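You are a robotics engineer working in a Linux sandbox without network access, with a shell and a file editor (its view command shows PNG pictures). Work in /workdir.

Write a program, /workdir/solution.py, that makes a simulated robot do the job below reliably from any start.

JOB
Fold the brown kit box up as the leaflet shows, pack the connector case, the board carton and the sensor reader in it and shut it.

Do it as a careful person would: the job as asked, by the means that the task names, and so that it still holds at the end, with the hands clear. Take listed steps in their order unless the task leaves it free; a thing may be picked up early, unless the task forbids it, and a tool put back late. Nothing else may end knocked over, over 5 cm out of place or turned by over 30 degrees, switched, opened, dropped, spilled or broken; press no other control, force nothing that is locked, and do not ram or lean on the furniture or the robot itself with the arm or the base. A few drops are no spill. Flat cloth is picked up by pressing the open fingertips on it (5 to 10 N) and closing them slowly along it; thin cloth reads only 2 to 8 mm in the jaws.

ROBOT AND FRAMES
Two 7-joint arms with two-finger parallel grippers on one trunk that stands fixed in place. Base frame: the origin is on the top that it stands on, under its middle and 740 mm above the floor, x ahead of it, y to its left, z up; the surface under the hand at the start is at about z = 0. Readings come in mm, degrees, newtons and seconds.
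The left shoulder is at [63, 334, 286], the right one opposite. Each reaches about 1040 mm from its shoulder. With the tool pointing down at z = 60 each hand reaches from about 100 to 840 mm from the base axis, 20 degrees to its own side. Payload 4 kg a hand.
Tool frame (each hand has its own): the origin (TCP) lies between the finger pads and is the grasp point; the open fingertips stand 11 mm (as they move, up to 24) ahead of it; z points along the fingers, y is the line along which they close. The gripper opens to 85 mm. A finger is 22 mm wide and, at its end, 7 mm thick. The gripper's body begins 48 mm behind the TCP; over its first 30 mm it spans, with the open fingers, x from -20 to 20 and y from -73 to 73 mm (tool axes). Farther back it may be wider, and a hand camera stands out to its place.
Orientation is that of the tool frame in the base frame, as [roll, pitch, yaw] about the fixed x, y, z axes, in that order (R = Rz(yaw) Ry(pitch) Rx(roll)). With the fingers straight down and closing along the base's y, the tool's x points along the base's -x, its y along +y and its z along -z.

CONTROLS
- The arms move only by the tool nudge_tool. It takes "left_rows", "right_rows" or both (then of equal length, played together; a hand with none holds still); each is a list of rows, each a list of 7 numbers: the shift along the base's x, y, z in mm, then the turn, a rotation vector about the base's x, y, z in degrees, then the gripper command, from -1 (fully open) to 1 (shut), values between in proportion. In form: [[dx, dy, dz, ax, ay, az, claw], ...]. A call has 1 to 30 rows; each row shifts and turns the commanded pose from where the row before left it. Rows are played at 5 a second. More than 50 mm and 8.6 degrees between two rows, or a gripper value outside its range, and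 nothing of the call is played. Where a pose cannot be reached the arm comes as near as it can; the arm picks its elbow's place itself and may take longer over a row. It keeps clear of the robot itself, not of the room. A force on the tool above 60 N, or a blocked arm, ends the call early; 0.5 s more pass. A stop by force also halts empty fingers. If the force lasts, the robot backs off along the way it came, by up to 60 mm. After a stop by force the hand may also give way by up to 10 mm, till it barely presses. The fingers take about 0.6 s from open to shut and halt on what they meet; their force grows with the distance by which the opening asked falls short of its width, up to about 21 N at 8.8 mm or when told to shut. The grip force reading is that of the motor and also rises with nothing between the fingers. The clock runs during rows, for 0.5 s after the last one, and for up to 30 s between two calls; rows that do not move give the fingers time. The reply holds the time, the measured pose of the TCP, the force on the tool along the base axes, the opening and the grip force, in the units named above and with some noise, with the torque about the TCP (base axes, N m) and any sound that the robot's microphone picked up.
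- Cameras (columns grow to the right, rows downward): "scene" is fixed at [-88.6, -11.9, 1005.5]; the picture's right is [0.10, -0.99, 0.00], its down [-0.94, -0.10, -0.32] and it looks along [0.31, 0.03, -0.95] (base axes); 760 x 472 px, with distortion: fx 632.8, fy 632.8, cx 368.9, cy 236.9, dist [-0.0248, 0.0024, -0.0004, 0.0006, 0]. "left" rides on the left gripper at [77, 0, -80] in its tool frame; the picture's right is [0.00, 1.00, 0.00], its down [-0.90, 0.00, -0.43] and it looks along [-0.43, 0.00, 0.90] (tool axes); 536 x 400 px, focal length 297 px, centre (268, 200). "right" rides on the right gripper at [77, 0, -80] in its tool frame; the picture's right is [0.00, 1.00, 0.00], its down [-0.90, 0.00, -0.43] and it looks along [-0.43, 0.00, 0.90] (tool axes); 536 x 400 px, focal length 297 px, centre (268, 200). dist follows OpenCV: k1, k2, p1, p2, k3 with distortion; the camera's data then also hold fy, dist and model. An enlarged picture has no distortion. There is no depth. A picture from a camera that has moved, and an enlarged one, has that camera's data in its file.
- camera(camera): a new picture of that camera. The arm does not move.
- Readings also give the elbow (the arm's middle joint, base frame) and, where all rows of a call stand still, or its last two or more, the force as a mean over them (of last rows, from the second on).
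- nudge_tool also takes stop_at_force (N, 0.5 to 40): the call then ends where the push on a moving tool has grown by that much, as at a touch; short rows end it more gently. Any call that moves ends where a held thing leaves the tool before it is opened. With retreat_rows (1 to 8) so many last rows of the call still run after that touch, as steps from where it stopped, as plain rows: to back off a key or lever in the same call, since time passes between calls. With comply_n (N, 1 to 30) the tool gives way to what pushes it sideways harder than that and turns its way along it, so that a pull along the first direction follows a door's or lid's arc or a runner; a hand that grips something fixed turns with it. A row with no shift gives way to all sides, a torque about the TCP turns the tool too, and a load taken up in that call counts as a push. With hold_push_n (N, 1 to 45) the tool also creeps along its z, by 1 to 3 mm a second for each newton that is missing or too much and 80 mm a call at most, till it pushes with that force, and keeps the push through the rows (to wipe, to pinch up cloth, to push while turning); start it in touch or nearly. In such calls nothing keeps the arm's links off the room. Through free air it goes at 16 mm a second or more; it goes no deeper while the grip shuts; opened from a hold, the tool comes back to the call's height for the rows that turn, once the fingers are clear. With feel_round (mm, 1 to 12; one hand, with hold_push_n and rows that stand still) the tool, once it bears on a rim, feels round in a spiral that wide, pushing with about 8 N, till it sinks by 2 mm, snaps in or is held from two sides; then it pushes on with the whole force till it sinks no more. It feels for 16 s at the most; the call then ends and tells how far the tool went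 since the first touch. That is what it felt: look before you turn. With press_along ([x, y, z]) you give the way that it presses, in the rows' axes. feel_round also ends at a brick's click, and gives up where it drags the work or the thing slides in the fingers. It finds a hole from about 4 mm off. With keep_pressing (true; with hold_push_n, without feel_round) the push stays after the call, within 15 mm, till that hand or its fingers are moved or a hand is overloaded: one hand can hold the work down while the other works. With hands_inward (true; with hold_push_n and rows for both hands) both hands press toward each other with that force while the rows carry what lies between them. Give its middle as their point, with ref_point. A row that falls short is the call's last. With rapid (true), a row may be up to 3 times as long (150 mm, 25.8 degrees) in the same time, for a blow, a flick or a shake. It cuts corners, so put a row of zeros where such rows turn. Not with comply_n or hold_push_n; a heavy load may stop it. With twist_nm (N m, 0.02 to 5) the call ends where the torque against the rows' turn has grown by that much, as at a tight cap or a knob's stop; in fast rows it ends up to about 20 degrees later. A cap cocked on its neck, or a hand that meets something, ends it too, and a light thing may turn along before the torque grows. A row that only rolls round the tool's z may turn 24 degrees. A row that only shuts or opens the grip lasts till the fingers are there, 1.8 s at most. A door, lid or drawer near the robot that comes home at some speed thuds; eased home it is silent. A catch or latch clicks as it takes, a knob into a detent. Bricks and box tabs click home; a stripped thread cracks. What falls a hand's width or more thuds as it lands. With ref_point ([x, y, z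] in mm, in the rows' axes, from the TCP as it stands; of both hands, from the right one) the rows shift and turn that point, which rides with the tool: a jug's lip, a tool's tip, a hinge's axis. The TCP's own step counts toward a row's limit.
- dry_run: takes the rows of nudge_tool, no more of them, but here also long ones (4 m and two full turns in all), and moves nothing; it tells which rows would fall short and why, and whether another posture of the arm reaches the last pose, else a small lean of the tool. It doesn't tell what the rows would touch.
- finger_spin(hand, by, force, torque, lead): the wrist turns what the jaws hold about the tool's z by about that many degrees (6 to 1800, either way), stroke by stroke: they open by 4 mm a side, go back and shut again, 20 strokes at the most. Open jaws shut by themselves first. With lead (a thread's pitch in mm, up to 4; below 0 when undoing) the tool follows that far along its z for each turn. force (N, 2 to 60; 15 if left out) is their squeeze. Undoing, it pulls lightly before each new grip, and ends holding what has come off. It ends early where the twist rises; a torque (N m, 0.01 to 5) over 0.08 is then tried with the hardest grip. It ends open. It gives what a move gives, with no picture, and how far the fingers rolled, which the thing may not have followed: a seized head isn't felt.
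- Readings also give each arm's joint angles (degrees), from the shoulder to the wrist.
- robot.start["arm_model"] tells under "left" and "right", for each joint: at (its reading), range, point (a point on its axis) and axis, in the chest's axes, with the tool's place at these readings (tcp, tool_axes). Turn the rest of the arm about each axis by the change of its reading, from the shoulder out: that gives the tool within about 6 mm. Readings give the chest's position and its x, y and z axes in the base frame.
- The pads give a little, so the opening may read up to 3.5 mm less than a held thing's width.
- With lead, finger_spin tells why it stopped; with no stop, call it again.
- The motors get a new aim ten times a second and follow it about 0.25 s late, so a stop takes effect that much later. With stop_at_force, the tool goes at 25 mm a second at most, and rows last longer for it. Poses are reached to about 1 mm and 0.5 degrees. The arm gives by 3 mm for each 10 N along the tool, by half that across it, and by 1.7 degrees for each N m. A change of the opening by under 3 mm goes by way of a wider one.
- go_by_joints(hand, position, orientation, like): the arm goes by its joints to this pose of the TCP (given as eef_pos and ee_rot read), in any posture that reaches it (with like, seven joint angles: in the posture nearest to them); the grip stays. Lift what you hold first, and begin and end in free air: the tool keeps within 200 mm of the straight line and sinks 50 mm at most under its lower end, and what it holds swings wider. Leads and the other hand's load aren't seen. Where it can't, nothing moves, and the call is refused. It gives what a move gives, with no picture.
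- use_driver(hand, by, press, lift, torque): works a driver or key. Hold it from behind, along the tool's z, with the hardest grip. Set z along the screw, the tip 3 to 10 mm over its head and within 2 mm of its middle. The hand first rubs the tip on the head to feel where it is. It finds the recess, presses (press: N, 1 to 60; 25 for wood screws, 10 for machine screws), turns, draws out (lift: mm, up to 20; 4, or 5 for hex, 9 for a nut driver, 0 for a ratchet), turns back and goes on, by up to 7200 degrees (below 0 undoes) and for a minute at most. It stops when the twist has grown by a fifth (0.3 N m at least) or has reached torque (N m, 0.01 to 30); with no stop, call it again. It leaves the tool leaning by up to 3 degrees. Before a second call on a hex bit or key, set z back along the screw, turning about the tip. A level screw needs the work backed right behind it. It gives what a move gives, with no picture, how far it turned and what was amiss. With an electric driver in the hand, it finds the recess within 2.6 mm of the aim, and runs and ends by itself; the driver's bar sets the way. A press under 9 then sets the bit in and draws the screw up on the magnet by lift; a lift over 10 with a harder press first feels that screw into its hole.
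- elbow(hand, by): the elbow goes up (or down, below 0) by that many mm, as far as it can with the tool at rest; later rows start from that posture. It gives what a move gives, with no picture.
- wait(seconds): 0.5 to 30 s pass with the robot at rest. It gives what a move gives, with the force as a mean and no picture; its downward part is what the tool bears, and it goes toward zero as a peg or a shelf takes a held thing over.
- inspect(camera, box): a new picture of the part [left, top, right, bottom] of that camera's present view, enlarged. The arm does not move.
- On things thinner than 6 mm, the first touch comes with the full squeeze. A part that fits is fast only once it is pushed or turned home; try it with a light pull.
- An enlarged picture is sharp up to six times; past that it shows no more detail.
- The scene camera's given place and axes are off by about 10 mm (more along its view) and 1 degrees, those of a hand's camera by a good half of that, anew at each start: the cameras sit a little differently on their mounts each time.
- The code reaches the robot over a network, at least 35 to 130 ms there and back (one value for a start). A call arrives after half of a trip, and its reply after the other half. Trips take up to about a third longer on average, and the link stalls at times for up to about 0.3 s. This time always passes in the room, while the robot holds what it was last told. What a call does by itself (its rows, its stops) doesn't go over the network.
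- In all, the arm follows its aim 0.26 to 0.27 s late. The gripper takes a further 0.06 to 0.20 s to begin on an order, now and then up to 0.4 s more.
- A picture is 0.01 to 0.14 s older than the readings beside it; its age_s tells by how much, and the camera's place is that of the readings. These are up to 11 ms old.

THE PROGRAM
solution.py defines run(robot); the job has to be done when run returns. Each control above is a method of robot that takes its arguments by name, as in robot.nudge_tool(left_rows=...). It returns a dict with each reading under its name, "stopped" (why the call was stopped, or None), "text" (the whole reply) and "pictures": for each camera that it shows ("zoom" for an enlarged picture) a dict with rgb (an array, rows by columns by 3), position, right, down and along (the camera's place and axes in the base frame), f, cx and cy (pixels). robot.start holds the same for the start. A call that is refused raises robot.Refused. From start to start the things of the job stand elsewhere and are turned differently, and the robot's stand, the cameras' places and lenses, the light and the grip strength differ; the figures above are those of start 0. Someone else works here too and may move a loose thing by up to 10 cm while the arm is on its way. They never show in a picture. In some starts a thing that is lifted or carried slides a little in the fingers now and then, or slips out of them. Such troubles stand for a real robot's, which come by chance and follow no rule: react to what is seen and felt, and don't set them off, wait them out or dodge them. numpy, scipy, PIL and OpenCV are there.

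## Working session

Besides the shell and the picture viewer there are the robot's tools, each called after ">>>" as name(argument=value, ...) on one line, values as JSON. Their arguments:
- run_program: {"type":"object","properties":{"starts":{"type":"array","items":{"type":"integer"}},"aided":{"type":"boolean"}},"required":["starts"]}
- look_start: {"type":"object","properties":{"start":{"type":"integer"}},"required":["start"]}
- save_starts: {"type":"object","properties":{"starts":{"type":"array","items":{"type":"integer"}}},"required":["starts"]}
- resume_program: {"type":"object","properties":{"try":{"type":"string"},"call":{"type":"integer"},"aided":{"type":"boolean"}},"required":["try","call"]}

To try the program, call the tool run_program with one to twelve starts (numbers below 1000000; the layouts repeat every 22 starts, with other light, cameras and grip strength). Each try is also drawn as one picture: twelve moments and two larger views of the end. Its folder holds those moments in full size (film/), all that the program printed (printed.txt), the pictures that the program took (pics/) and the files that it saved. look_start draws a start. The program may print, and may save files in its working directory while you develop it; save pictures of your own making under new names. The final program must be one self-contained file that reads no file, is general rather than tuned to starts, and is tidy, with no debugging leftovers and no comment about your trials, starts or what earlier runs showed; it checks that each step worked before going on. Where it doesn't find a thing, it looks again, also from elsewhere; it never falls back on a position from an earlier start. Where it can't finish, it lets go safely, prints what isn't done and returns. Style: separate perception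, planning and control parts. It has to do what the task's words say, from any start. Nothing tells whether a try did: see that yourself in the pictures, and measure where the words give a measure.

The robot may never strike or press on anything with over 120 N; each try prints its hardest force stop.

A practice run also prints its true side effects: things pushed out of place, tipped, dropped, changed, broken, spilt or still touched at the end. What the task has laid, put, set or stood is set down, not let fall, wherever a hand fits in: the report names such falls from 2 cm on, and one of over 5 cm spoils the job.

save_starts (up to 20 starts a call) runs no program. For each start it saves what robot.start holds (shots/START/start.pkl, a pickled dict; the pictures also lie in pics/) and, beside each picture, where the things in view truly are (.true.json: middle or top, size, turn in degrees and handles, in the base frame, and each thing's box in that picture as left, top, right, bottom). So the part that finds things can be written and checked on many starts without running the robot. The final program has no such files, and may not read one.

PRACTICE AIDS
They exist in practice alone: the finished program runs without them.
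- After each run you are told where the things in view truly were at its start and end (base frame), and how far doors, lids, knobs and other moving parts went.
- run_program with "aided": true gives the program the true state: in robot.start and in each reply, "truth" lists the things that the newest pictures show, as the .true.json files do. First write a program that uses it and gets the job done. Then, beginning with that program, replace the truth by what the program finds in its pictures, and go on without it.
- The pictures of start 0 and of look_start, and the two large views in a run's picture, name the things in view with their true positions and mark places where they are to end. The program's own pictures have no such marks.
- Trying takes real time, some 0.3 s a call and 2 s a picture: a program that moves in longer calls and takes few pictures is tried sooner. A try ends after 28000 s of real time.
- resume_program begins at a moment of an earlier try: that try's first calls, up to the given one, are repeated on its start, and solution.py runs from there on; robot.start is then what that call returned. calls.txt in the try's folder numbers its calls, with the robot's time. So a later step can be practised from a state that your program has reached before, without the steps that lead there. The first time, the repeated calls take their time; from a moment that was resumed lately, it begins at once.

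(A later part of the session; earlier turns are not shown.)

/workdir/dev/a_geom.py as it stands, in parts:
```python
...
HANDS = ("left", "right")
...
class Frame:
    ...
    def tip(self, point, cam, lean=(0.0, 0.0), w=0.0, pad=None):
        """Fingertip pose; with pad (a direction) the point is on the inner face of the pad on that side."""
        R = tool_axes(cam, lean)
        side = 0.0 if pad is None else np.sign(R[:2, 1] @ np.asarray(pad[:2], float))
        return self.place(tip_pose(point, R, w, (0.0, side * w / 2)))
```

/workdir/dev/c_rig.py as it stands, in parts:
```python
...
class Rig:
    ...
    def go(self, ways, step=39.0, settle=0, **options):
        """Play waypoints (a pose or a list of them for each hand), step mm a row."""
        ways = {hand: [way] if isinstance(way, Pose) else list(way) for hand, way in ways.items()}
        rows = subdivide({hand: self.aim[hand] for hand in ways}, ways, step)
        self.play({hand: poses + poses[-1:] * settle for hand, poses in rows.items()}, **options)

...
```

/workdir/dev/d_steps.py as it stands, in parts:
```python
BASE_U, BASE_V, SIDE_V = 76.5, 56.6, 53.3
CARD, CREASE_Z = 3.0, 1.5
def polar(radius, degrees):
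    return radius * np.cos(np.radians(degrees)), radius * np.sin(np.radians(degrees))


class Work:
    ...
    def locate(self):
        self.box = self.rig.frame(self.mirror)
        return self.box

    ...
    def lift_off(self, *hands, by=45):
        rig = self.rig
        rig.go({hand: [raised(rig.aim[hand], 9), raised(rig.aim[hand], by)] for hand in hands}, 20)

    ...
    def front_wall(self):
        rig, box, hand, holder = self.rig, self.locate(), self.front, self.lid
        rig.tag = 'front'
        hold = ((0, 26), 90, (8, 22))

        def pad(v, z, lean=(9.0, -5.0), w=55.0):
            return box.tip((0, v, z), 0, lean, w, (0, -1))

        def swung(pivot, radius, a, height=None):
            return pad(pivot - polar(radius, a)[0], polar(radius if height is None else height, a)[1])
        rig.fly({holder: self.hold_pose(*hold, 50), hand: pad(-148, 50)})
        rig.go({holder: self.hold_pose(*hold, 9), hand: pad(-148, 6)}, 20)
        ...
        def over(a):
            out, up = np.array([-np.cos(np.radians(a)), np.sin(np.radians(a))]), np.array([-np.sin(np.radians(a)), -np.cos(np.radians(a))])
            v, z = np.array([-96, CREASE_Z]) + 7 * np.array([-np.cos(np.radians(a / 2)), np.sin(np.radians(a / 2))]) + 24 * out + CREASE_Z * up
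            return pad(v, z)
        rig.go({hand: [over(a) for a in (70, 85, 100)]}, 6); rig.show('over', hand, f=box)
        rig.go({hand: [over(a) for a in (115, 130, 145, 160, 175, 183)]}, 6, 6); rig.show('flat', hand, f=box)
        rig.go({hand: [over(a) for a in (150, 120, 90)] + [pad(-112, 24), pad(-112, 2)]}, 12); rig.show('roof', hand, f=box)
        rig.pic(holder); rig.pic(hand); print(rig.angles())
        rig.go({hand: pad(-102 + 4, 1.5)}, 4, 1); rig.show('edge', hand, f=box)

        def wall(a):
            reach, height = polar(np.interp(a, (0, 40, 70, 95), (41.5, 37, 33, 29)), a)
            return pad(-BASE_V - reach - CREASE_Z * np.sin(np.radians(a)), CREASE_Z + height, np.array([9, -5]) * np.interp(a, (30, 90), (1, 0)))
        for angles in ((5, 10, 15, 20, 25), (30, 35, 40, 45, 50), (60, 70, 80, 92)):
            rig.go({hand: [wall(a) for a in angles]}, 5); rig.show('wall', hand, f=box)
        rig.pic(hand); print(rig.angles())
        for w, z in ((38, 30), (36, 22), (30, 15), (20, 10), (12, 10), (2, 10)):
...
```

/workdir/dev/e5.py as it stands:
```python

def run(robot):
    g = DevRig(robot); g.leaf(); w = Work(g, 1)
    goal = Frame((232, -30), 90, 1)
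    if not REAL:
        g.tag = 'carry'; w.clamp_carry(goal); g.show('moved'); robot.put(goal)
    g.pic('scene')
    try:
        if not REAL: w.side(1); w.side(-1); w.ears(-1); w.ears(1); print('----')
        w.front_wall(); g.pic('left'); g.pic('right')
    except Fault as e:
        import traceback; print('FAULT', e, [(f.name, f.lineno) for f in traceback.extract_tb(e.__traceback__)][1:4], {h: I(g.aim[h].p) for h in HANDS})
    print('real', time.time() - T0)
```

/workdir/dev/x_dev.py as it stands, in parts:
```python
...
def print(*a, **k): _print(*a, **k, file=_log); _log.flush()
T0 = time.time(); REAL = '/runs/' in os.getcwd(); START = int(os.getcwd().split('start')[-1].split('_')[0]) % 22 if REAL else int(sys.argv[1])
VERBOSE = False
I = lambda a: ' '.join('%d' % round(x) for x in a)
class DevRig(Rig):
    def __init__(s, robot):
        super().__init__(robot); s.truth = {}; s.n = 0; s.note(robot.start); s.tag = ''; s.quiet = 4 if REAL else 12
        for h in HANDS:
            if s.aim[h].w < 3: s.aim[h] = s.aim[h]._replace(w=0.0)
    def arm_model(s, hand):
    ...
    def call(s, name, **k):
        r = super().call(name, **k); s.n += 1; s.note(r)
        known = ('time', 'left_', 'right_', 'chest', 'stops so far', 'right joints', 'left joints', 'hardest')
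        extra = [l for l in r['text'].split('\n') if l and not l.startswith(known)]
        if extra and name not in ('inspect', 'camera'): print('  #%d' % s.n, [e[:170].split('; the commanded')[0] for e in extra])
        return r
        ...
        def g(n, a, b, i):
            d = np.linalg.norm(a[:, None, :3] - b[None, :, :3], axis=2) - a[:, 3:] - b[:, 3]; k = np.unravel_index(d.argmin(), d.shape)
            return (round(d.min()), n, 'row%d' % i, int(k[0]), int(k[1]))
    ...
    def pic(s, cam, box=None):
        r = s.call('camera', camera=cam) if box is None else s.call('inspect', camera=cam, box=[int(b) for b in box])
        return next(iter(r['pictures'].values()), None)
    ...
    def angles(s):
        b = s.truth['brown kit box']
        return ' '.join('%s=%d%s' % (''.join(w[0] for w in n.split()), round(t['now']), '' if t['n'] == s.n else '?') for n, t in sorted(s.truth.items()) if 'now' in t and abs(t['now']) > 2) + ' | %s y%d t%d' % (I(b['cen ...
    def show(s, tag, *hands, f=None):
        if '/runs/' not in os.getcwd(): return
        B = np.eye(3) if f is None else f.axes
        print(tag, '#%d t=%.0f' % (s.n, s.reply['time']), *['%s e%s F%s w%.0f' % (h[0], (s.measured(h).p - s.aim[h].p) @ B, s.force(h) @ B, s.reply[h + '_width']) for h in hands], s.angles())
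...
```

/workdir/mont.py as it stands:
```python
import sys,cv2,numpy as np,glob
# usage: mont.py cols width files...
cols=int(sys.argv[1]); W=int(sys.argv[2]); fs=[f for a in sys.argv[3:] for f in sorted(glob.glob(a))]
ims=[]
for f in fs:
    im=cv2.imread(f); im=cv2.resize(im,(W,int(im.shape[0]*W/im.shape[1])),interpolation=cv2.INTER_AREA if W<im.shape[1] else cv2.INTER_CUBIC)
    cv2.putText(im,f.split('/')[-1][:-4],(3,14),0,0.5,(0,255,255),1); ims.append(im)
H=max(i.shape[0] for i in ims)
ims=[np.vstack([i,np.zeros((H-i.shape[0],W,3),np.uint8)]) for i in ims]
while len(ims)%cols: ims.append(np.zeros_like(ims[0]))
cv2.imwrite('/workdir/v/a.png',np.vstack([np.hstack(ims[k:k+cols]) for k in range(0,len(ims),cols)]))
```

```bash
cd /workdir; python3 - <<'E'
s=open('dev/d_steps.py').read()
s=s.replace("hold = ((0, 26), 90, (8, 22))","hold = ((-3, 20), 90, (10, 31))")
s=s.replace("np.interp(a, (30, 90), (1, 0)))","np.interp(a, (30, 90), (1, 0)), 50)").replace("lean=(9.0, -5.0), w=55.0","lean=(9.0, -5.5), w=50.0")
open('dev/d_steps.py','w').write(s)
E
./mk.sh a_geom.py b_arm.py c_rig.py x_dev.py d_steps.py e5.py; python3 fake.py 6 | sed -n '/----/,$p' | cut -c1-200
```

```text
----
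  swing front l 270 140 120 | 42 15 0 131 0 33 -132 | dq 0 dt 3.0
  swing front l 233 2 94 | 2 39 -49 136 -31 4 -99 | dq 0 dt 3.0
  swing front r 235 -155 94 | 41 19 10 137 -24 32 -9 | dq 0 dt 3.0
  !front #67 clear 9 slack 5 | l 4 52 -47 137 -28 -9 -96 | r 33 31 0 140 -36 17 3 right-leaf/lamp row2
  !front #68 clear 5 slack 5 | l 4 56 -47 137 -26 -13 -95 | r 32 33 -1 140 -37 15 3 right-leaf/lamp row3
  !front #69 clear 8 slack 5 | r 35 33 0 139 -37 16 1 right-leaf/lamp row0
 | 232 -30 2 y0 t0
  !front #81 clear -1 slack 13 | r 72 30 20 130 -25 24 -31 l-r row7 2 9
 | 232 -30 2 y0 t0
  !front #83 clear 2 slack 14 | r 72 29 20 131 -25 23 -31 l-r row0 2 9
  !front #84 clear 5 slack 14 | r 70 30 19 131 -26 21 -30 l-r row0 2 9
  !front #85 clear 9 slack 13 | r 69 31 17 132 -27 20 -29 l-r row0 2 9
real 3.725069761276245
sim time 171
```

>>> resume_program(try="023_start6", call=69, aided=true)

```text
start 6: the program ran to its end; ended at 202 s after 23 calls; force stops 0; side effects: kit box is still touched; kit box roll is still touched; picture: runs/024_start6/film.png
truly, at the start (base frame, mm): brown kit box middle [146.0, 22.0, 2.0], turned -80.0 degrees; connector case middle [3.0, 176.0, 9.0], turned -16.0 degrees; brown kit box inside top [147.0, 22.0, 3.0], turned -80.0 degrees; board carton middle [238.0, 309.0, 9.0], turned 127.0 degrees; sensor reader middle [267.0, -304.0, 9.0], turned -68.0 degrees; box leaflet middle [483.0, -78.0, 133.0], turned -97.0 degrees; brown kit box right lid wing middle [308.0, -38.0, 2.0], turned to 0.0 degrees (shut 90.0, open 0.0); brown kit box lid flap middle [357.0, 57.0, 2.0], turned to 0.0 degrees (shut 90.0, open 0.0); brown kit box lid middle [291.0, 46.0, 2.0], turned to -0.0 degrees (shut 90.0, open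 0.0); brown kit box right back ear middle [236.0, -60.0, 2.0], turned to 0.0 degrees (shut 90.0, open 0.0); brown kit box back wall middle [221.0, 35.0, 2.0], turned to -0.0 degrees (shut 90.0, open 0.0); brown kit box left lid wing middle [279.0, 132.0, 2.0], turned to 0.0 degrees (shut 90.0, open 0.0); brown kit box right side middle [162.0, -73.0, 2.0], turned to 0.0 degrees (shut 90.0, open 0.0); hub hood middle [245.0, 725.0, 40.0], turned -90.0 degrees; brown kit box left back ear middle [204.0, 129.0, 2.0], turned to 0.0 degrees (shut 90.0, open 0.0)
truly, at the end (base frame, mm): brown kit box middle [234.0, -21.0, 2.0], turned 0.0 degrees; connector case middle [3.0, 176.0, 9.0], turned -16.0 degrees; brown kit box inside top [234.0, -19.0, 3.0], turned 0.0 degrees; board carton middle [238.0, 309.0, 9.0], turned 127.0 degrees; sensor reader middle [267.0, -304.0, 9.0], turned -68.0 degrees; brown kit box inner wall middle [234.0, -72.0, 54.0], turned to 70.0 degrees (shut 90.0, open 0.0); brown kit box wall top middle [234.0, -89.0, 42.0], turned to 9.9 degrees (shut 90.0, open 0.0); brown kit box front wall middle [234.0, -83.0, 20.0], turned to 73.5 degrees (shut 90.0, open 0.0); brown kit box back wall middle [234.0, 55.0, 2.0], turned to 0.4 degrees (shut 90.0, open 0.0); brown kit box left front ear middle [172.0, -77.0, 29.0], turned to 84.0 degrees (shut 90.0, open 0.0); brown kit box right front ear middle [296.0, -77.0, 29.0], turned to 82.5 degrees (shut 90.0, open 0.0); brown kit box right back ear middle [297.0, 35.0, 28.0], turned to 81.6 degrees (shut 90.0, open 0.0); brown kit box left back ear middle [170.0, 35.0, 28.0], turned to 83.5 degrees (shut 90.0, open 0.0); brown kit box right side middle [318.0, -21.0, 20.0], turned to 67.0 degrees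 (shut 90.0, open 0.0); brown kit box left side middle [150.0, -21.0, 20.0], turned to 67.7 degrees (shut 90.0, open 0.0); brown kit box lid middle [234.0, 126.0, 2.0], turned to -0.1 degrees (shut 90.0, open 0.0)
truly, parts that move: brown kit box right lid wing turns from 90 (shut) to 0 (open) degrees: 0 at the start, 0 to 0.2 on the way, 0.2 at the end; brown kit box lid flap turns from 90 (shut) to 0 (open) degrees: 0 at the start, 0 to 0.1 on the way, 0.1 at the end; brown kit box lid turns from 90 (shut) to 0 (open) degrees: -0 at the start, -0.1 to 0.1 on the way, -0.1 at the end; brown kit box right back ear turns from 90 (shut) to 0 (open) degrees: 0 at the start, -0.5 to 154.4 on the way, 81.6 at the end; brown kit box back wall turns from 90 (shut) to 0 (open) degrees: -0 at the start, -0.1 to 0.4 on the way, 0.4 at the end; brown kit box left lid wing turns from 90 (shut) to 0 (open) degrees: 0 at the start, 0 to 0.3 on the way, 0.3 at the end; brown kit box right side turns from 90 (shut) to 0 (open) degrees: 0 at the start, 0 to 72.1 on the way, 67 at the end; brown kit box left back ear turns from 90 (shut) to 0 (open) degrees: 0 at the start, 0 to 157.1 on the way, 83.5 at the end
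```

```bash
cd /workdir; cat runs/024_start6/log.txt | cut -c1-230 | sed 's/lbe=[0-9?]* //; s/rbe=[0-9?]* //'; ls runs/024_start6/pics; python3 mont.py 3 500 'runs/024_start6/pics/*.png'
```

```text
  swing front l 235 -1 94 | 2 39 -48 135 -32 4 -98 | dq 6 dt 3.1
  !front #8 clear -1 slack 5 | l 5 55 -46 136 -22 -12 -100 | r 31 33 -2 140 -35 15 2 right-leaf/lamp row3
down #8 t=178 l e[ 0.8 -0.9 11.2] F[ 2.5  1.9 31. ] w0 r e[-0.2 -0.   0.4] F[-0.4 -1.2  3.1] w51 lfe=83 ls=67 rfe=81 rs=66 | 234 -33 1 y0 t0
  !front #9 clear 2 slack 6 | r 34 33 -1 139 -35 16 0 right-leaf/lamp row0
edge #9 t=179 l e[ 0.7 -0.9 11.2] F[ 2.1  0.8 30.3] w0 r e[-0.4 -3.4  0. ] F[ 1.  -9.5  2.9] w52 lfe=83 ls=67 rfe=81 rs=66 | 234 -33 1 y0 t0
lift #10 t=181 r e[-0.3 -3.1  0.1] F[ 1.9 -9.   0.3] w52 fw=3 iw=4 lfe=83 ls=67 rfe=81 rs=66 wt=4 | 234 -33 1 y0 t0
lift #11 t=182 r e[-0.5 -3.8  0.8] F[  1.7 -10.    2.1] w52 fw=6 iw=10 lfe=83 ls=67 rfe=81 rs=66 wt=11 | 234 -33 1 y0 t0
lift #12 t=184 r e[-0.5 -3.5  0.5] F[-0.7 -8.9  5.6] w52 iw=17 lfe=83 ls=67 rfe=81 rs=66 wt=36 | 234 -33 1 y0 t0
over #13 t=186 r e[ 0.4 -0.1  0.1] F[-0.1 -3.3  1.8] w51 iw=71 lfe=83 ls=67 rfe=81 rs=66 wt=27 | 234 -33 1 y0 t0
flat #14 t=190 r e[-0.7  0.1  1.4] F[ 0.2 -1.9  3.4] w51 iw=141 lfe=83 ls=67 rfe=81 rs=66 wt=30 | 234 -33 1 y0 t0
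roof #15 t=192 r e[0.7 0.8 0.4] F[-0.2 -0.2  0.3] w50 iw=75 lfe=83 ls=67 rfe=81 rs=66 wt=16 | 234 -33 1 y0 t0
iw=75 lfe=83 ls=67 rfe=81 rs=66 wt=16 | 234 -33 1 y0 t0
edge #18 t=194 r e[ 0.6 -3.7  0. ] F[ 0.4 -6.6 -0.4] w52 iw=75 lfe=83 ls=67 rfe=81 rs=66 wt=16 | 234 -33 1 y0 t0
wall #19 t=196 r e[ 0.5 -4.1  0. ] F[  4.3 -11.1   1.7] w52 fw=20 iw=76 lfe=83 ls=67 rfe=81 rs=66 wt=24 | 233 -33 1 y0 t0
wall #20 t=198 r e[-0.7 -3.   0.3] F[-1.2 -5.4  3. ] w52 fw=49 iw=76 lfe=83 ls=67 rfe=81 rs=66 wt=21 | 233 -32 1 y0 t0
  !front #21 clear 1 slack 13 | r 70 29 18 130 -23 23 -33 l-r row7 2 9
wall #21 t=200 r e[-0.2 -3.7  1.4] F[ 0.3 -6.2  1.5] w51 fw=84 iw=68 lfe=94 ls=67 rfe=95 rs=66 wt=14 | 233 -32 1 y0 t0
fw=84 iw=68 lfe=94 ls=67 rfe=95 rs=66 wt=14 | 233 -32 1 y0 t0
  #23 ['stopped in row 4 (right hand): the held thing left the tool']
FAULT stopped in row 4 (right hand): the held thing left the tool; the commanded pose is now the measured one [('front_wall', 670), ('go', 392), ('play', 474)] {'left': '236 0 29', 'right': '233 -71 53'}
real 163.03550958633423
095_right.json
095_right.png
096_scene.json
096_scene.png
113_left.json
113_left.png
114_right.json
114_right.png
120_right.json
120_right.png
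```

View /workdir/v/a.png

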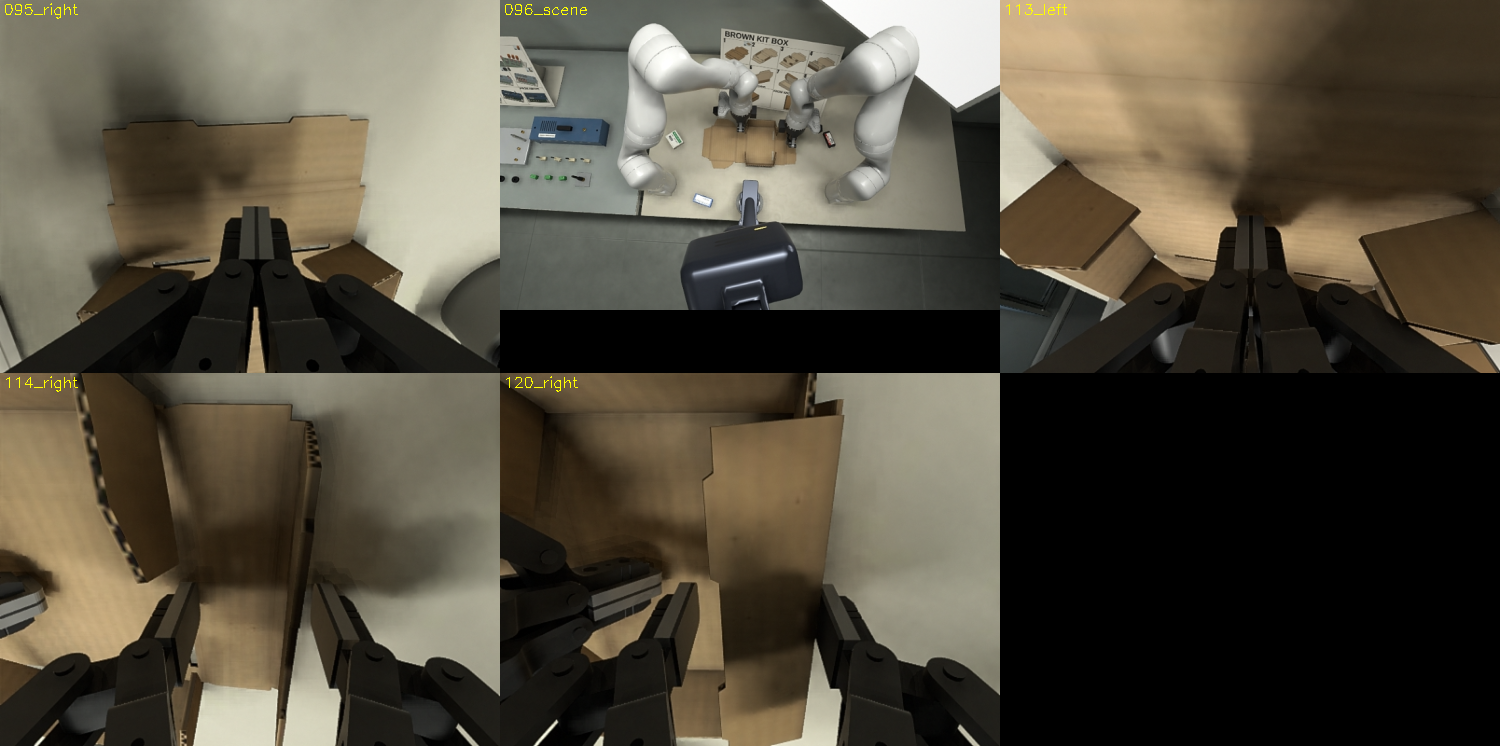

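```bash
cd /workdir
python3 - <<'E'
s=open('dev/d_steps.py').read()
i=s.index("        rig.go({hand: pad(-102 + 4, 1.5)}")
s=s[:i]+'''
    def roll(self):
        rig, box, hand, holder = self.rig, self.locate(), self.front, self.lid
        rig.tag = 'roll'

        def pad(v, z, lean=(9.0, -5.5), w=50.0):
            return box.tip((0, v, z), 0, lean, w, (0, -1))
        r = rig.call('nudge_tool', **{holder + '_rows': [[0, 0, 0, 0, 0, 0, 1]] * 4}, hold_push_n=28, press_along=[0, 0, -1], keep_pressing=True); print(r['text'])
        rig.go({hand: pad(-102 + 4, 1.5)}, 4, 1); rig.show('edge', holder, hand, f=box)

        def wall(a):
            reach, height = polar(np.interp(a, (0, 40, 70, 95), (41.5, 39, 37, 36)), a)
            return pad(-BASE_V - reach - CREASE_Z * np.sin(np.radians(a)), CREASE_Z + height, np.array([9, -5]) * np.interp(a, (30, 90), (1, 0)), 50)
        rig.go({hand: [wall(a) for a in (5, 10, 15, 20, 25, 30, 35, 40, 45, 50, 60, 70, 80, 90, 100)]}, 6); rig.show('wall', hand, f=box)
        for ways in ([(-33, 38)] * 3, [(-35, 30), (-37, 22)], [(-41, 14)], [(-48, 7)], [(-52.5, 7)] * 3):
            try:
                rig.go({hand: [box.tip((0, v, z), 0, (0, 0), 0) for v, z in ways]}, 4, 1)
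            except Fault as e: print(e)
            rig.show('shut', holder, hand, f=box)
        rig.pic(hand)
        rig.go({hand: box.tip((0, -52, 7), 0, (0, 0), 24)}, 5, 3); rig.show('open', hand, f=box)
        self.lift_off(*HANDS, by=70); rig.show('rest')
'''
open('dev/d_steps.py','w').write(s)
s=open('dev/e5.py').read()
s=s.replace("w.front_wall(); g.pic('left'); g.pic('right')","if not REAL: w.front_wall()\n        w.roll(); g.pic('left'); g.pic('right')")
open('dev/e5.py','w').write(s)
s=open('dev/x_dev.py').read()
s=s.replace("if 'now' in t and abs(t['now']) > 2)","if 'now' in t and abs(t['now']) > 2 and t['n'] == s.n and ''.join(w[0] for w in n.split()) not in HIDE)").replace("VERBOSE = False","VERBOSE = False; HIDE = set()")
s=s.replace("if s.aim[h].w < 3: s.aim[h] = s.aim[h]._replace(w=0.0)","if s.aim[h].w < 3: s.aim[h] = s.aim[h]._replace(w=0.0)")
open('dev/x_dev.py','w').write(s)
E
sed -i "s/    g.pic('scene')$/    g.pic('scene'); HIDE.update(['lbe','rbe'])/" dev/e5.py
./mk.sh a_geom.py b_arm.py c_rig.py x_dev.py d_steps.py e5.py; python3 fake.py 6 | sed -n '/----/,$p' | cut -c1-200 | tail -12; sed -n 84,90p runs/024_start6/calls.txt
```

```text
  swing front r 235 -155 94 | 41 19 10 137 -24 32 -9 | dq 0 dt 3.0
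  !front #67 clear 9 slack 5 | l 4 52 -47 137 -28 -9 -96 | r 33 31 0 140 -36 17 3 right-leaf/lamp row2
  !front #68 clear 5 slack 5 | l 4 56 -47 137 -26 -13 -95 | r 32 33 -1 140 -37 15 3 right-leaf/lamp row3
  !front #69 clear 8 slack 5 | r 35 33 0 139 -37 16 1 right-leaf/lamp row0
 | 232 -30 2 y0 t0

  !roll #80 clear -6 slack 11 | r 73 29 21 129 -24 25 -33 l-r row19 2 9
  !roll #81 clear -1 slack 15 | r 73 28 21 130 -23 26 -33 l-r row0 2 9
  !roll #82 clear 5 slack 14 | r 71 30 19 131 -26 22 -30 l-r row0 2 9
  !roll #83 clear 10 slack 13 | r 69 31 17 132 -27 20 -29 l-r row0 2 9
real 4.768723011016846
sim time 172
84 192.4 s nudge_tool
85 192.5 s camera
86 192.7 s camera
87 194.3 s nudge_tool
88 196.0 s nudge_tool
89 197.7 s nudge_tool
90 200.1 s nudge_tool
```

>>> resume_program(try="024_start6", call=86, aided=true)

```text
start 6: the program ran to its end; ended at 214 s after 14 calls; force stops 0; side effects: kit box front is still touched; kit box roll is still touched; kit box inner is still touched; picture: runs/025_start6/film.png
truly, at the start (base frame, mm): brown kit box middle [146.0, 22.0, 2.0], turned -80.0 degrees; connector case middle [3.0, 176.0, 9.0], turned -16.0 degrees; brown kit box inside top [147.0, 22.0, 3.0], turned -80.0 degrees; board carton middle [238.0, 309.0, 9.0], turned 127.0 degrees; sensor reader middle [267.0, -304.0, 9.0], turned -68.0 degrees; box leaflet middle [483.0, -78.0, 133.0], turned -97.0 degrees; brown kit box right lid wing middle [308.0, -38.0, 2.0], turned to 0.0 degrees (shut 90.0, open 0.0); brown kit box lid flap middle [357.0, 57.0, 2.0], turned to 0.0 degrees (shut 90.0, open 0.0); brown kit box lid middle [291.0, 46.0, 2.0], turned to -0.0 degrees (shut 90.0, open 0.0); brown kit box right back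 ear middle [236.0, -60.0, 2.0], turned to 0.0 degrees (shut 90.0, open 0.0); brown kit box back wall middle [221.0, 35.0, 2.0], turned to -0.0 degrees (shut 90.0, open 0.0); brown kit box left lid wing middle [279.0, 132.0, 2.0], turned to 0.0 degrees (shut 90.0, open 0.0); brown kit box right side middle [162.0, -73.0, 2.0], turned to 0.0 degrees (shut 90.0, open 0.0); hub hood middle [245.0, 725.0, 40.0], turned -90.0 degrees; brown kit box left back ear middle [204.0, 129.0, 2.0], turned to 0.0 degrees (shut 90.0, open 0.0)
truly, at the end (base frame, mm): brown kit box middle [234.0, -35.0, 51.0], turned 0.0 degrees; connector case middle [3.0, 176.0, 9.0], turned -16.0 degrees; brown kit box inside top [233.0, -33.0, 52.0], turned 0.0 degrees; board carton middle [238.0, 309.0, 9.0], turned 127.0 degrees; sensor reader middle [267.0, -304.0, 9.0], turned -68.0 degrees; brown kit box wall top middle [234.0, -97.0, 107.0], turned to 2.0 degrees (shut 90.0, open 0.0); brown kit box front wall middle [234.0, -93.0, 85.0], turned to 64.9 degrees (shut 90.0, open 0.0); brown kit box inner wall middle [234.0, -79.0, 118.0], turned to 75.0 degrees (shut 90.0, open 0.0); brown kit box right front ear middle [294.0, -82.0, 91.0], turned to 81.6 degrees (shut 90.0, open 0.0); brown kit box left front ear middle [173.0, -82.0, 91.0], turned to 83.1 degrees (shut 90.0, open 0.0); brown kit box back wall middle [233.0, 39.0, 31.0], turned to 2.3 degrees (shut 90.0, open 0.0); brown kit box right back ear middle [296.0, 27.0, 60.0], turned to 80.6 degrees (shut 90.0, open 0.0); brown kit box left back ear middle [171.0, 26.0, 61.0], turned to 83.5 degrees (shut 90.0, open 0.0); brown kit box right side middle [317.0, -30.0, 68.0], turned to 69.7 degrees (shut 90.0, open 0.0);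 brown kit box left side middle [150.0, -30.0, 68.0], turned to 70.1 degrees (shut 90.0, open 0.0); brown kit box lid middle [233.0, 109.0, 17.0], turned to 2.0 degrees (shut 90.0, open 0.0)
truly, parts that move: brown kit box right lid wing turns from 90 (shut) to 0 (open) degrees: 0 at the start, 0 to 0.2 on the way, 0.2 at the end; brown kit box lid flap turns from 90 (shut) to 0 (open) degrees: 0 at the start, 0 to 0.1 on the way, 0.1 at the end; brown kit box lid turns from 90 (shut) to 0 (open) degrees: -0 at the start, -0 to 2 on the way, 2 at the end; brown kit box right back ear turns from 90 (shut) to 0 (open) degrees: 0 at the start, 0 to 82.4 on the way, 80.6 at the end; brown kit box back wall turns from 90 (shut) to 0 (open) degrees: -0 at the start, -0.1 to 2.3 on the way, 2.3 at the end; brown kit box left lid wing turns from 90 (shut) to 0 (open) degrees: 0 at the start, 0 to 0 on the way, 0 at the end; brown kit box right side turns from 90 (shut) to 0 (open) degrees: 0 at the start, 0 to 69.8 on the way, 69.7 at the end; brown kit box left back ear turns from 90 (shut) to 0 (open) degrees: 0 at the start, 0 to 83.7 on the way, 83.5 at the end
```

```bash
cd /workdir; cat > last.sh <<'E'
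#!/bin/bash
cd /workdir; d=$(ls -d runs/* | tail -1); echo $d; cut -c1-${2:-200} $d/log.txt; ls $d/pics/*.png >/dev/null 2>&1 && python3 mont.py ${1:-3} 480 $(ls $d/pics/*.png | tail -n +2 | tail -6); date
E
chmod +x last.sh; ./last.sh
```

```text
runs/025_start6
time: 194.6
left_eef_pos: [235.2, -1.0, 28.0]
left_ee_rot: [-169.0, 31.1, 92.7]
left_ft_force: [1.5, 2.4, 27.9]
left_mean force: [1.38, 2.89, 28.55]
left_still pressing with: 28
left_wrist_torque: [-0.03, 0.07, -0.01]
left_width: 0.0
left_finger_force: 25.8
left_joint angles: [3.9, 53.8, -47.0, 136.3, -27.4, -10.2, -95.2]
left_elbow: [393.6, 314.5, 539.3]
right_eef_pos: [237.5, -121.4, 27.6]
right_ee_rot: [-174.3, 9.1, 0.3]
right_ft_force: [-0.6, -0.7, -0.1]
right_mean force: [0.29, 0.0, 0.29]
right_wrist_torque: [0.0, -0.03, -0.03]
right_width: 50.1
right_finger_force: 0.2
right_joint angles: [37.9, 32.7, -0.1, 136.2, -34.4, 17.9, -4.7]
right_elbow: [240.2, -196.1, 640.7]
left joints allow a turn about the tool's z of: [360.0, -130.0]
chest position: [-0.0, 0.0, 285.9]
chest axes: [[1.0, 0.0, 0.0002], [0.0, 1.0, 0.0], [-0.0002, 0.0, 1.0]]
edge #3 t=196 l e[-0.1 -0.   0.1] F[ 1.7  2.2 29.3] w0 r e[ 0.4 -3.9 -0.4] F[ 1.3 -8.3  1. ] w51 iw=75 lfe=83 ls=67 rfe=81 rs=66 wt=16 | 234 -33 1 y0 t0
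  !roll #4 clear -5 slack 11 | r 71 29 19 129 -22 25 -34 l-r row19 2 9
wall #4 t=201 r e[-0.8 -5.4  0.3] F[  1.5 -10.    4.1] w51 fw=90 iw=65 lfe=103 ls=67 rfe=104 rs=67 wt=12 | 234 -33 1 y0 t0
  !roll #5 clear 2 slack 15 | r 71 28 19 130 -21 25 -34 l-r row0 2 9
shut #5 t=203 l e[-0.2 -0.1  0.3] F[ 1.6  2.6 29. ] w0 r e[-1.1 -2.7 -2.4] F[ 0.1 -3.2  0.1] w38 fw=95 iw=84 lfe=105 ls=69 rfe=106 rs=68 wt=-8 | 233 -33 1 y0 t0
shut #6 t=205 l e[-0.2 -0.   0.3] F[ 1.4  2.8 28.7] w0 r e[-1.2  1.7 11.4] F[-3.4 -1.  33.6] w38 fw=96 iw=87 lfe=106 ls=69 rfe=107 rs=69 wt=-10 | 233 -33 1 y0 t0
shut #7 t=206 l e[-0.2 -0.1  0.3] F[ 1.6  2.2 27.9] w0 r e[-0.1  1.6 11.3] F[-4.1  1.2 31.1] w38 fw=90 iw=89 lfe=99 ls=69 rfe=100 rs=69 wt=-5 | 234 -33 1 y0 t0
shut #8 t=208 l e[-0.3  0.1  0.1] F[ 0.6  2.7 28.7] w0 r e[ 0.5 -0.8  3. ] F[-0.3 -4.3 13.8] w36 fw=82 iw=80 lfe=86 ls=70 rfe=86 rs=70 | 234 -33 1 y0 t0
shut #9 t=210 l e[-0.3  0.1  0.1] F[ 1.5  2.3 28.3] w0 r e[ 0.7 -1.   2.2] F[ 1.8 -1.8  9.2] w37 fw=79 iw=83 lfe=85 ls=70 rfe=85 rs=70 | 234 -33 1 y0 t0
open #11 t=212 r e[ 0.7 -1.4  2.8] F[ 1.5 -3.4  8. ] w37 fw=79 iw=82 lfe=85 ls=70 rfe=85 rs=70 | 233 -33 1 y0 t0
rest #12 t=213 bw=2 fw=65 iw=75 lfe=83 ls=70 rfe=82 rs=70 | 234 -35 51 y0 t15
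real 88.90721821784973
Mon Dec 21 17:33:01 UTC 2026
```

```bash
cd /workdir; ls runs/025_start6/pics runs/025_start6/film; python3 - <<'E'
import cv2,glob,numpy as np
fs=sorted(glob.glob('runs/025_start6/pics/*.png'))
print(fs)
E
python3 mont.py 2 700 $(ls runs/025_start6/pics/*right.png | head -2 | tail -1) $(ls runs/025_start6/pics/*left.png | tail -1)
```

```text
runs/025_start6/film:
00_161s.png
01_161s.png
02_173s.png
03_173s.png
04_184s.png
05_184s.png
06_193s.png
07_193s.png
08_205s.png
09_205s.png
10_214s.png
11_214s.png

runs/025_start6/pics:
116_right.json
116_right.png
117_scene.json
117_scene.png
127_right.json
127_right.png
130_left.json
130_left.png
131_right.json
131_right.png
['runs/025_start6/pics/116_right.png', 'runs/025_start6/pics/117_scene.png', 'runs/025_start6/pics/127_right.png', 'runs/025_start6/pics/130_left.png', 'runs/025_start6/pics/131_right.png']
```

View /workdir/v/a.png

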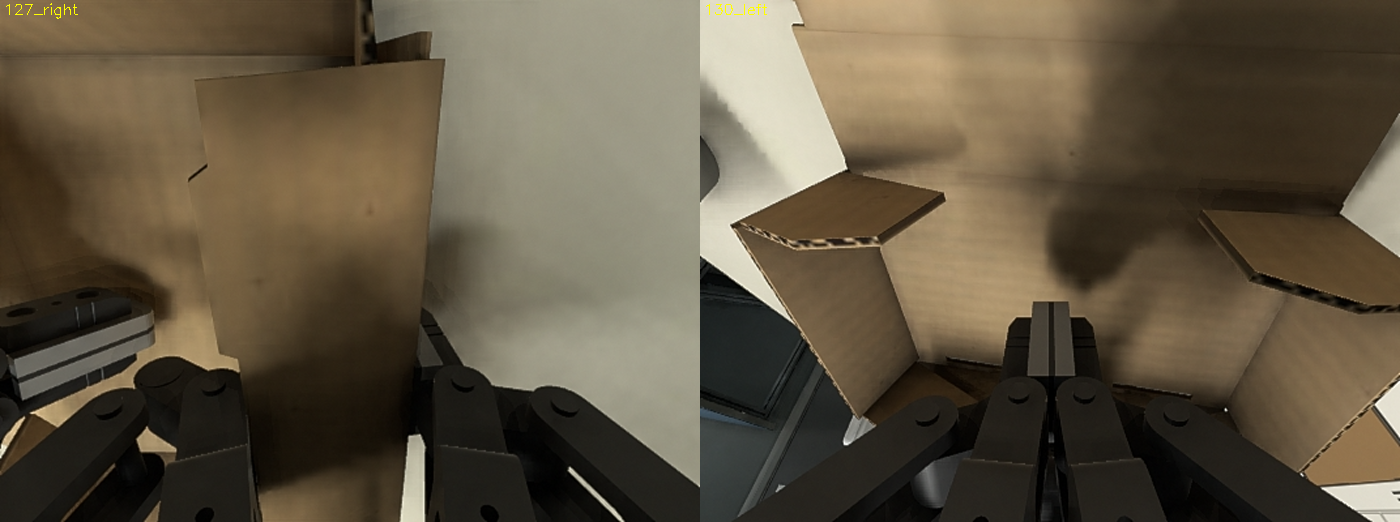

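```bash
cd /workdir
grep -h "s=1[3-9][0-9]" runs/0{0,1,2}*/log.txt runs/0*/printed.txt 2>/dev/null | cut -c1-220 | head -20; grep -l "s=15[0-9]" runs/*/log.txt runs/*/printed.txt; cat runs/022_start6/log.txt | cut -c1-200 | head -40
```

```text
over #7 t=58 r e[2.  1.5 0.1] F[ 1.6 -0.9  2.9] w0 rs=133 | 233 -31 1 y0 t0
over #20 t=99 r e[-1.5 -0.3  1.6] F[-3.   1.8  2.1] w0 ls=131 rs=72 | 234 -33 1 y0 t0
down #4 t=48 l e[ 0.5  0.7 10.7] F[-0.9  9.8 33.4] w0 r e[ 0.9 -0.2  1.8] F[-0.6 -2.3  6.3] w0  | 233 -31 1 y0 t0
edge #5 t=50 l e[ 0.5  0.6 10.7] F[-0.9 10.9 34.3] w0 r e[8.9 1.4 2.6] F[10.  -3.2  7.8] w0  | 233 -31 2 y0 t0
lifted #6 t=53 r e[7.9 1.3 1.3] F[ 8.6 -1.3  4.5] w0 rs=50 | 233 -31 1 y0 t0
over #7 t=58 r e[2.  1.5 0.1] F[ 1.6 -0.9  2.9] w0 rs=133 | 233 -31 1 y0 t0
rest #9 t=61 rs=72 | 232 -32 2 y-1 t0
down #17 t=90 l e[-0.7  0.5 11.1] F[-4.5  5.  26.1] w0 r e[-0.9 -0.9  0.8] F[ 0.  -0.5  3.7] w0 rs=72 | 232 -32 2 y-1 t0
edge #18 t=92 l e[-0.5  0.5 11.1] F[-3.8  5.  26.3] w0 r e[-5.5 -1.1  0.9] F[-12.2  -0.4   4.3] w0 rs=72 | 233 -32 2 y-1 t0
lifted #19 t=95 r e[-3.8 -2.3  0.9] F[-5.3 -0.7  2.2] w0 ls=55 rs=72 | 233 -33 1 y0 t0
over #20 t=99 r e[-1.5 -0.3  1.6] F[-3.   1.8  2.1] w0 ls=131 rs=72 | 234 -33 1 y0 t0
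rest #22 t=102 ls=71 rs=72 | 234 -33 2 y0 t0
ear #30 t=114 r e[ -4.  -15.3   1.5] F[ -8.  -23.8   8.8] w0 fw=-6 iw=2 lfe=73 ls=94 rs=72? wt=3 | 240 -10 3 y-2 t2
rest #31 t=116 lfe=37 ls=71 rs=72? | 241 -10 2 y-2 t0
ear #34 t=126 r e[-1.   0.  -1.4] F[ 0.2 -0.9  0. ] w0 lfe=37? ls=71? rfe=114 rs=70 | 241 -10 2 y-2 t0
rest #35 t=128 lfe=37? ls=71? rfe=60 rs=70 | 241 -10 2 y-2 t0
  !ear-11 #45 clear 39 slack 3 | l 87 28 8 142 15 9 -93 left-post row1 15 6
  !ear-11 #46 clear 46 slack 3 | l 75 31 2 130 15 17 -85 left-post row0 15 6
ear #46 t=147 l e[-1.7 -0.5  1.4] F[0.4 0.3 1.1] w0 lbe=153 lfe=37 ls=65 rfe=60? rs=70 | 241 -11 2 y-2 t0
rest #47 t=149 lbe=82 lfe=37 ls=64 rfe=60? rs=70 | 241 -11 2 y-2 t0
ear #51 t=159 l e[-1.4 -0.4 -1.9] F[-0.8 -0.2  0.3] w0 lbe=82 lfe=37 ls=64 rbe=153 rfe=60? rs=66 | 241 -11 2 y-2 t0
rest #52 t=161 lbe=82 lfe=37 ls=64 rbe=82 rfe=60? rs=65 | 241 -11 2 y-2 t0
down #61 t=175 l e[-3.9 -0.9 10.7] F[-7.4  3.7 26.6] w0 r e[ 0.3 -0.   0.7] F[ 1.2 -2.6  5. ] w0 lbe=82 lfe=37 ls=64 rbe=83 rfe=60 rs=82 | 245 -12 2 y-2 t0
edge #62 t=177 l e[-3.5 -0.5 10.6] F[-6.2  4.3 27.3] w0 r e[-0.7 -5.6  0.9] F[  3.1 -16.3   9.3] w0 lbe=82 lfe=37 ls=64 rbe=83 rfe=60 rs=82 | 245 -11 2 y-2 t0
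lifted #63 t=180 r e[-1.2  0.8  0.1] F[0.3 0.6 0.3] w0 fw=2 lbe=82 lfe=37 ls=64 rbe=83 rfe=60 rs=82 wt=3 | 245 -11 1 y-2 t0
FAULT slipped [('front_wall', 635), ('fold', 585)] {'left': '278 20 17', 'right': '236 -119 93'}
real 195.89440202713013
```

```bash
cd /workdir; for d in runs/01[0-7]*; do f=$d/log.txt; [ -f $f ] || f=$d/printed.txt; echo == $d; grep -E "1[3-6][0-9]" $f | grep -iE "side|s=|rs|ls" | cut -c1-210 | head -6; done; cat runs/022_start6/calls.txt | head -38 | tr '\n' ';'
```

```text
== runs/010_start8
== runs/011_start8
== runs/012_start8
== runs/013_start8
== runs/014_start8
== runs/015_start8
== runs/016_start8
== runs/017_start7
1 7.6 s nudge_tool;2 10.1 s nudge_tool;3 10.9 s nudge_tool;4 12.4 s nudge_tool;5 14.1 s nudge_tool;6 19.2 s nudge_tool;7 20.5 s nudge_tool;8 21.5 s nudge_tool;9 21.6 s camera;10 22.7 s nudge_tool;11 32.2 s go_by_joints;12 42.8 s go_by_joints;13 43.6 s nudge_tool;14 43.7 s camera;15 45.1 s nudge_tool;16 46.4 s nudge_tool;17 48.1 s nudge_tool;18 50.0 s nudge_tool;19 53.1 s nudge_tool;20 58.0 s nudge_tool;21 59.7 s nudge_tool;22 61.0 s nudge_tool;23 61.2 s camera;24 62.2 s nudge_tool;25 64.8 s go_by_joints;26 77.0 s go_by_joints;27 86.1 s go_by_joints;28 86.9 s nudge_tool;29 88.2 s nudge_tool;30 89.9 s nudge_tool;31 91.6 s nudge_tool;32 94.7 s nudge_tool;33 99.4 s nudge_tool;34 100.7 s nudge_tool;35 102.0 s nudge_tool;36 102.1 s camera;37 102.3 s camera;38 104.1 s nudge_tool;
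```

```bash
cd /workdir; ls runs/016_start8 runs/015_start8; for d in runs/01[2-7]*; do echo == $d; cat $d/log.txt $d/printed.txt 2>/dev/null | grep -E "1[3-6][0-9]" | cut -c1-250 | tail -5; done
```

```text
runs/015_start8:
calls.txt
film
film.png
log.txt
pics
printed.txt
solution.py

runs/016_start8:
calls.txt
film
film.png
log.txt
pics
printed.txt
solution.py
== runs/012_start8
 #3 t=19.8 left [209.6  81.1  27.6] err [-0.4  0.2  8.1] rot 0.6 F [-4.4  3.3 23.3] w 0.0 q [68.0, 47.9, 51.9, 139.7, -80.3, 61.7, -132.5] el [184.7, 43.2, 564.7]
== runs/013_start8
 #3 t=19.8 left [210.3  81.3  27.6] err [0.3 0.4 8.1] rot 0.5 F [-2.8  3.3 23. ] w 0.0 q [68.0, 47.8, 51.9, 139.8, -80.4, 61.6, -132.4] el [184.7, 43.2, 565.7]
== runs/014_start8
 #3 t=19.8 left [210.3  81.3  27.6] err [0.3 0.4 8.1] rot 0.5 F [-2.8  3.3 23. ] w 0.0 q [68.0, 47.8, 51.9, 139.8, -80.4, 61.6, -132.4] el [184.7, 43.2, 565.7]
32 [109.    4.   18.5] [ 7.8  0.2 -0.2] [-4.2 -2.6 22.7] 27.6 M 148 0
40 [106.1   4.   22. ] [9.9 1.8 2.3] [-4.3 -2.5 23.1] 34.1 M 141 0
== runs/015_start8
 #3 t=58.5 left [208.3 110.8  27.3] err [-0.5  0.1  6.8] rot 0.3 F [-1.5  5.8 41. ] w 0.0 q [64.2, 48.1, 53.5, 142.6, -79.1, 61.5, -125.9] el [207.2, 48.7, 564.0]
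140 0 0.1 0.1 [-0.1  0.8 -0.8] [-0.1  0.8 -0.8] rest 0.1
140 20 0.1 0.1 [ 0.1 -0.7  0.2] [-0.9 -0.4  0.2] rest 0.1
155 0 0.1 0.1 [-0.3 -0.5  0.5] [-0.3 -0.5  0.5] rest 0.1
== runs/016_start8
 #10 t=20.6 left [210.9 112.8  27.8] err [0.3 1.3 8. ] rot 0.3 F [-1.2  3.2 20.5] w 0.0 q [63.1, 48.0, 53.2, 142.4, -78.7, 61.5, -125.9] el [211.4, 53.6, 563.0]
140 0 136.1 136.1 [ 3.1 -0.8  2.8] [ 3.1 -0.8  2.8] rest 76.4
140 20 136.3 136.3 [3.3 0.9 3.6] [3.2 0.4 4.2] rest 81.2
155 0 143.6 143.6 [ 6.4 -1.2  7.9] [ 6.4 -1.2  7.9] rest 83.6
170 0 159.3 159.3 [ 7.8  1.  13.4] [ 7.8  1.  13.4] rest 90.5
== runs/017_start7
over #25 t=52 r err [-18.7 -23.7  67.2] 4.0 F [-10.7 -27.9  11.5] w 37.9 q 75 18 -7 130 3 28 1
 #25 t=52 l err [-46.1 -16.5  63.6] 49.1 F [ 10.3  27.8 -11.3] w 0.1 q 105 45 79 146 -86 68 -142
 | [158.0, 17.0, 2.0] -3.0 0
 | [158.0, 17.0, 2.0] -3.0 0
real 70.88847136497498
```

```bash
cd /workdir; tail -12 runs/016_start8/log.txt | cut -c1-260; ls runs/016_start8/pics runs/016_start8/film; python3 mont.py 2 600 $(ls runs/016_start8/pics/*.png | tail -2)
```

```text
 #10 t=20.6 left [210.9 112.8  27.8] err [0.3 1.3 8. ] rot 0.3 F [-1.2  3.2 20.5] w 0.0 q [63.1, 48.0, 53.2, 142.4, -78.7, 61.5, -125.9] el [211.4, 53.6, 563.0]
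90 0 91.9 91.9 [ 2.9 -0.5 -1.3] [ 2.9 -0.5 -1.3] rest 56.5
90 20 94.9 94.6 [2.5 1.3 0.1] [ 2.5 -0.5  0. ] rest 60.3
110 0 110.1 110.1 [ 3.1  1.4 -0.1] [ 3.1  1.4 -0.1] rest 63.6
110 0 108.3 108.3 [ 1.1 -0.3 -0.7] [ 1.1 -0.3 -0.7] rest 64.9
110 20 111.1 111.1 [ 1.8 -1.1  2.3] [ 1.3 -1.1  0.8] rest 65.2
125 0 123.1 123.1 [1.6 1.  1.5] [1.6 1.  1.5] rest 69.6
140 0 136.1 136.1 [ 3.1 -0.8  2.8] [ 3.1 -0.8  2.8] rest 76.4
140 20 136.3 136.3 [3.3 0.9 3.6] [3.2 0.4 4.2] rest 81.2
155 0 143.6 143.6 [ 6.4 -1.2  7.9] [ 6.4 -1.2  7.9] rest 83.6
170 0 159.3 159.3 [ 7.8  1.  13.4] [ 7.8  1.  13.4] rest 90.5
90.5
runs/016_start8/film:
00_0s.png
01_14s.png
02_21s.png
03_35s.png
04_63s.png
05_70s.png
06_98s.png
07_106s.png
08_124s.png
09_154s.png
10_165s.png
11_200s.png

runs/016_start8/pics:
000_left.json
000_left.png
000_right.json
000_right.png
000_scene.json
000_scene.png
054_right.json
054_right.png
055_left.json
055_left.png
```

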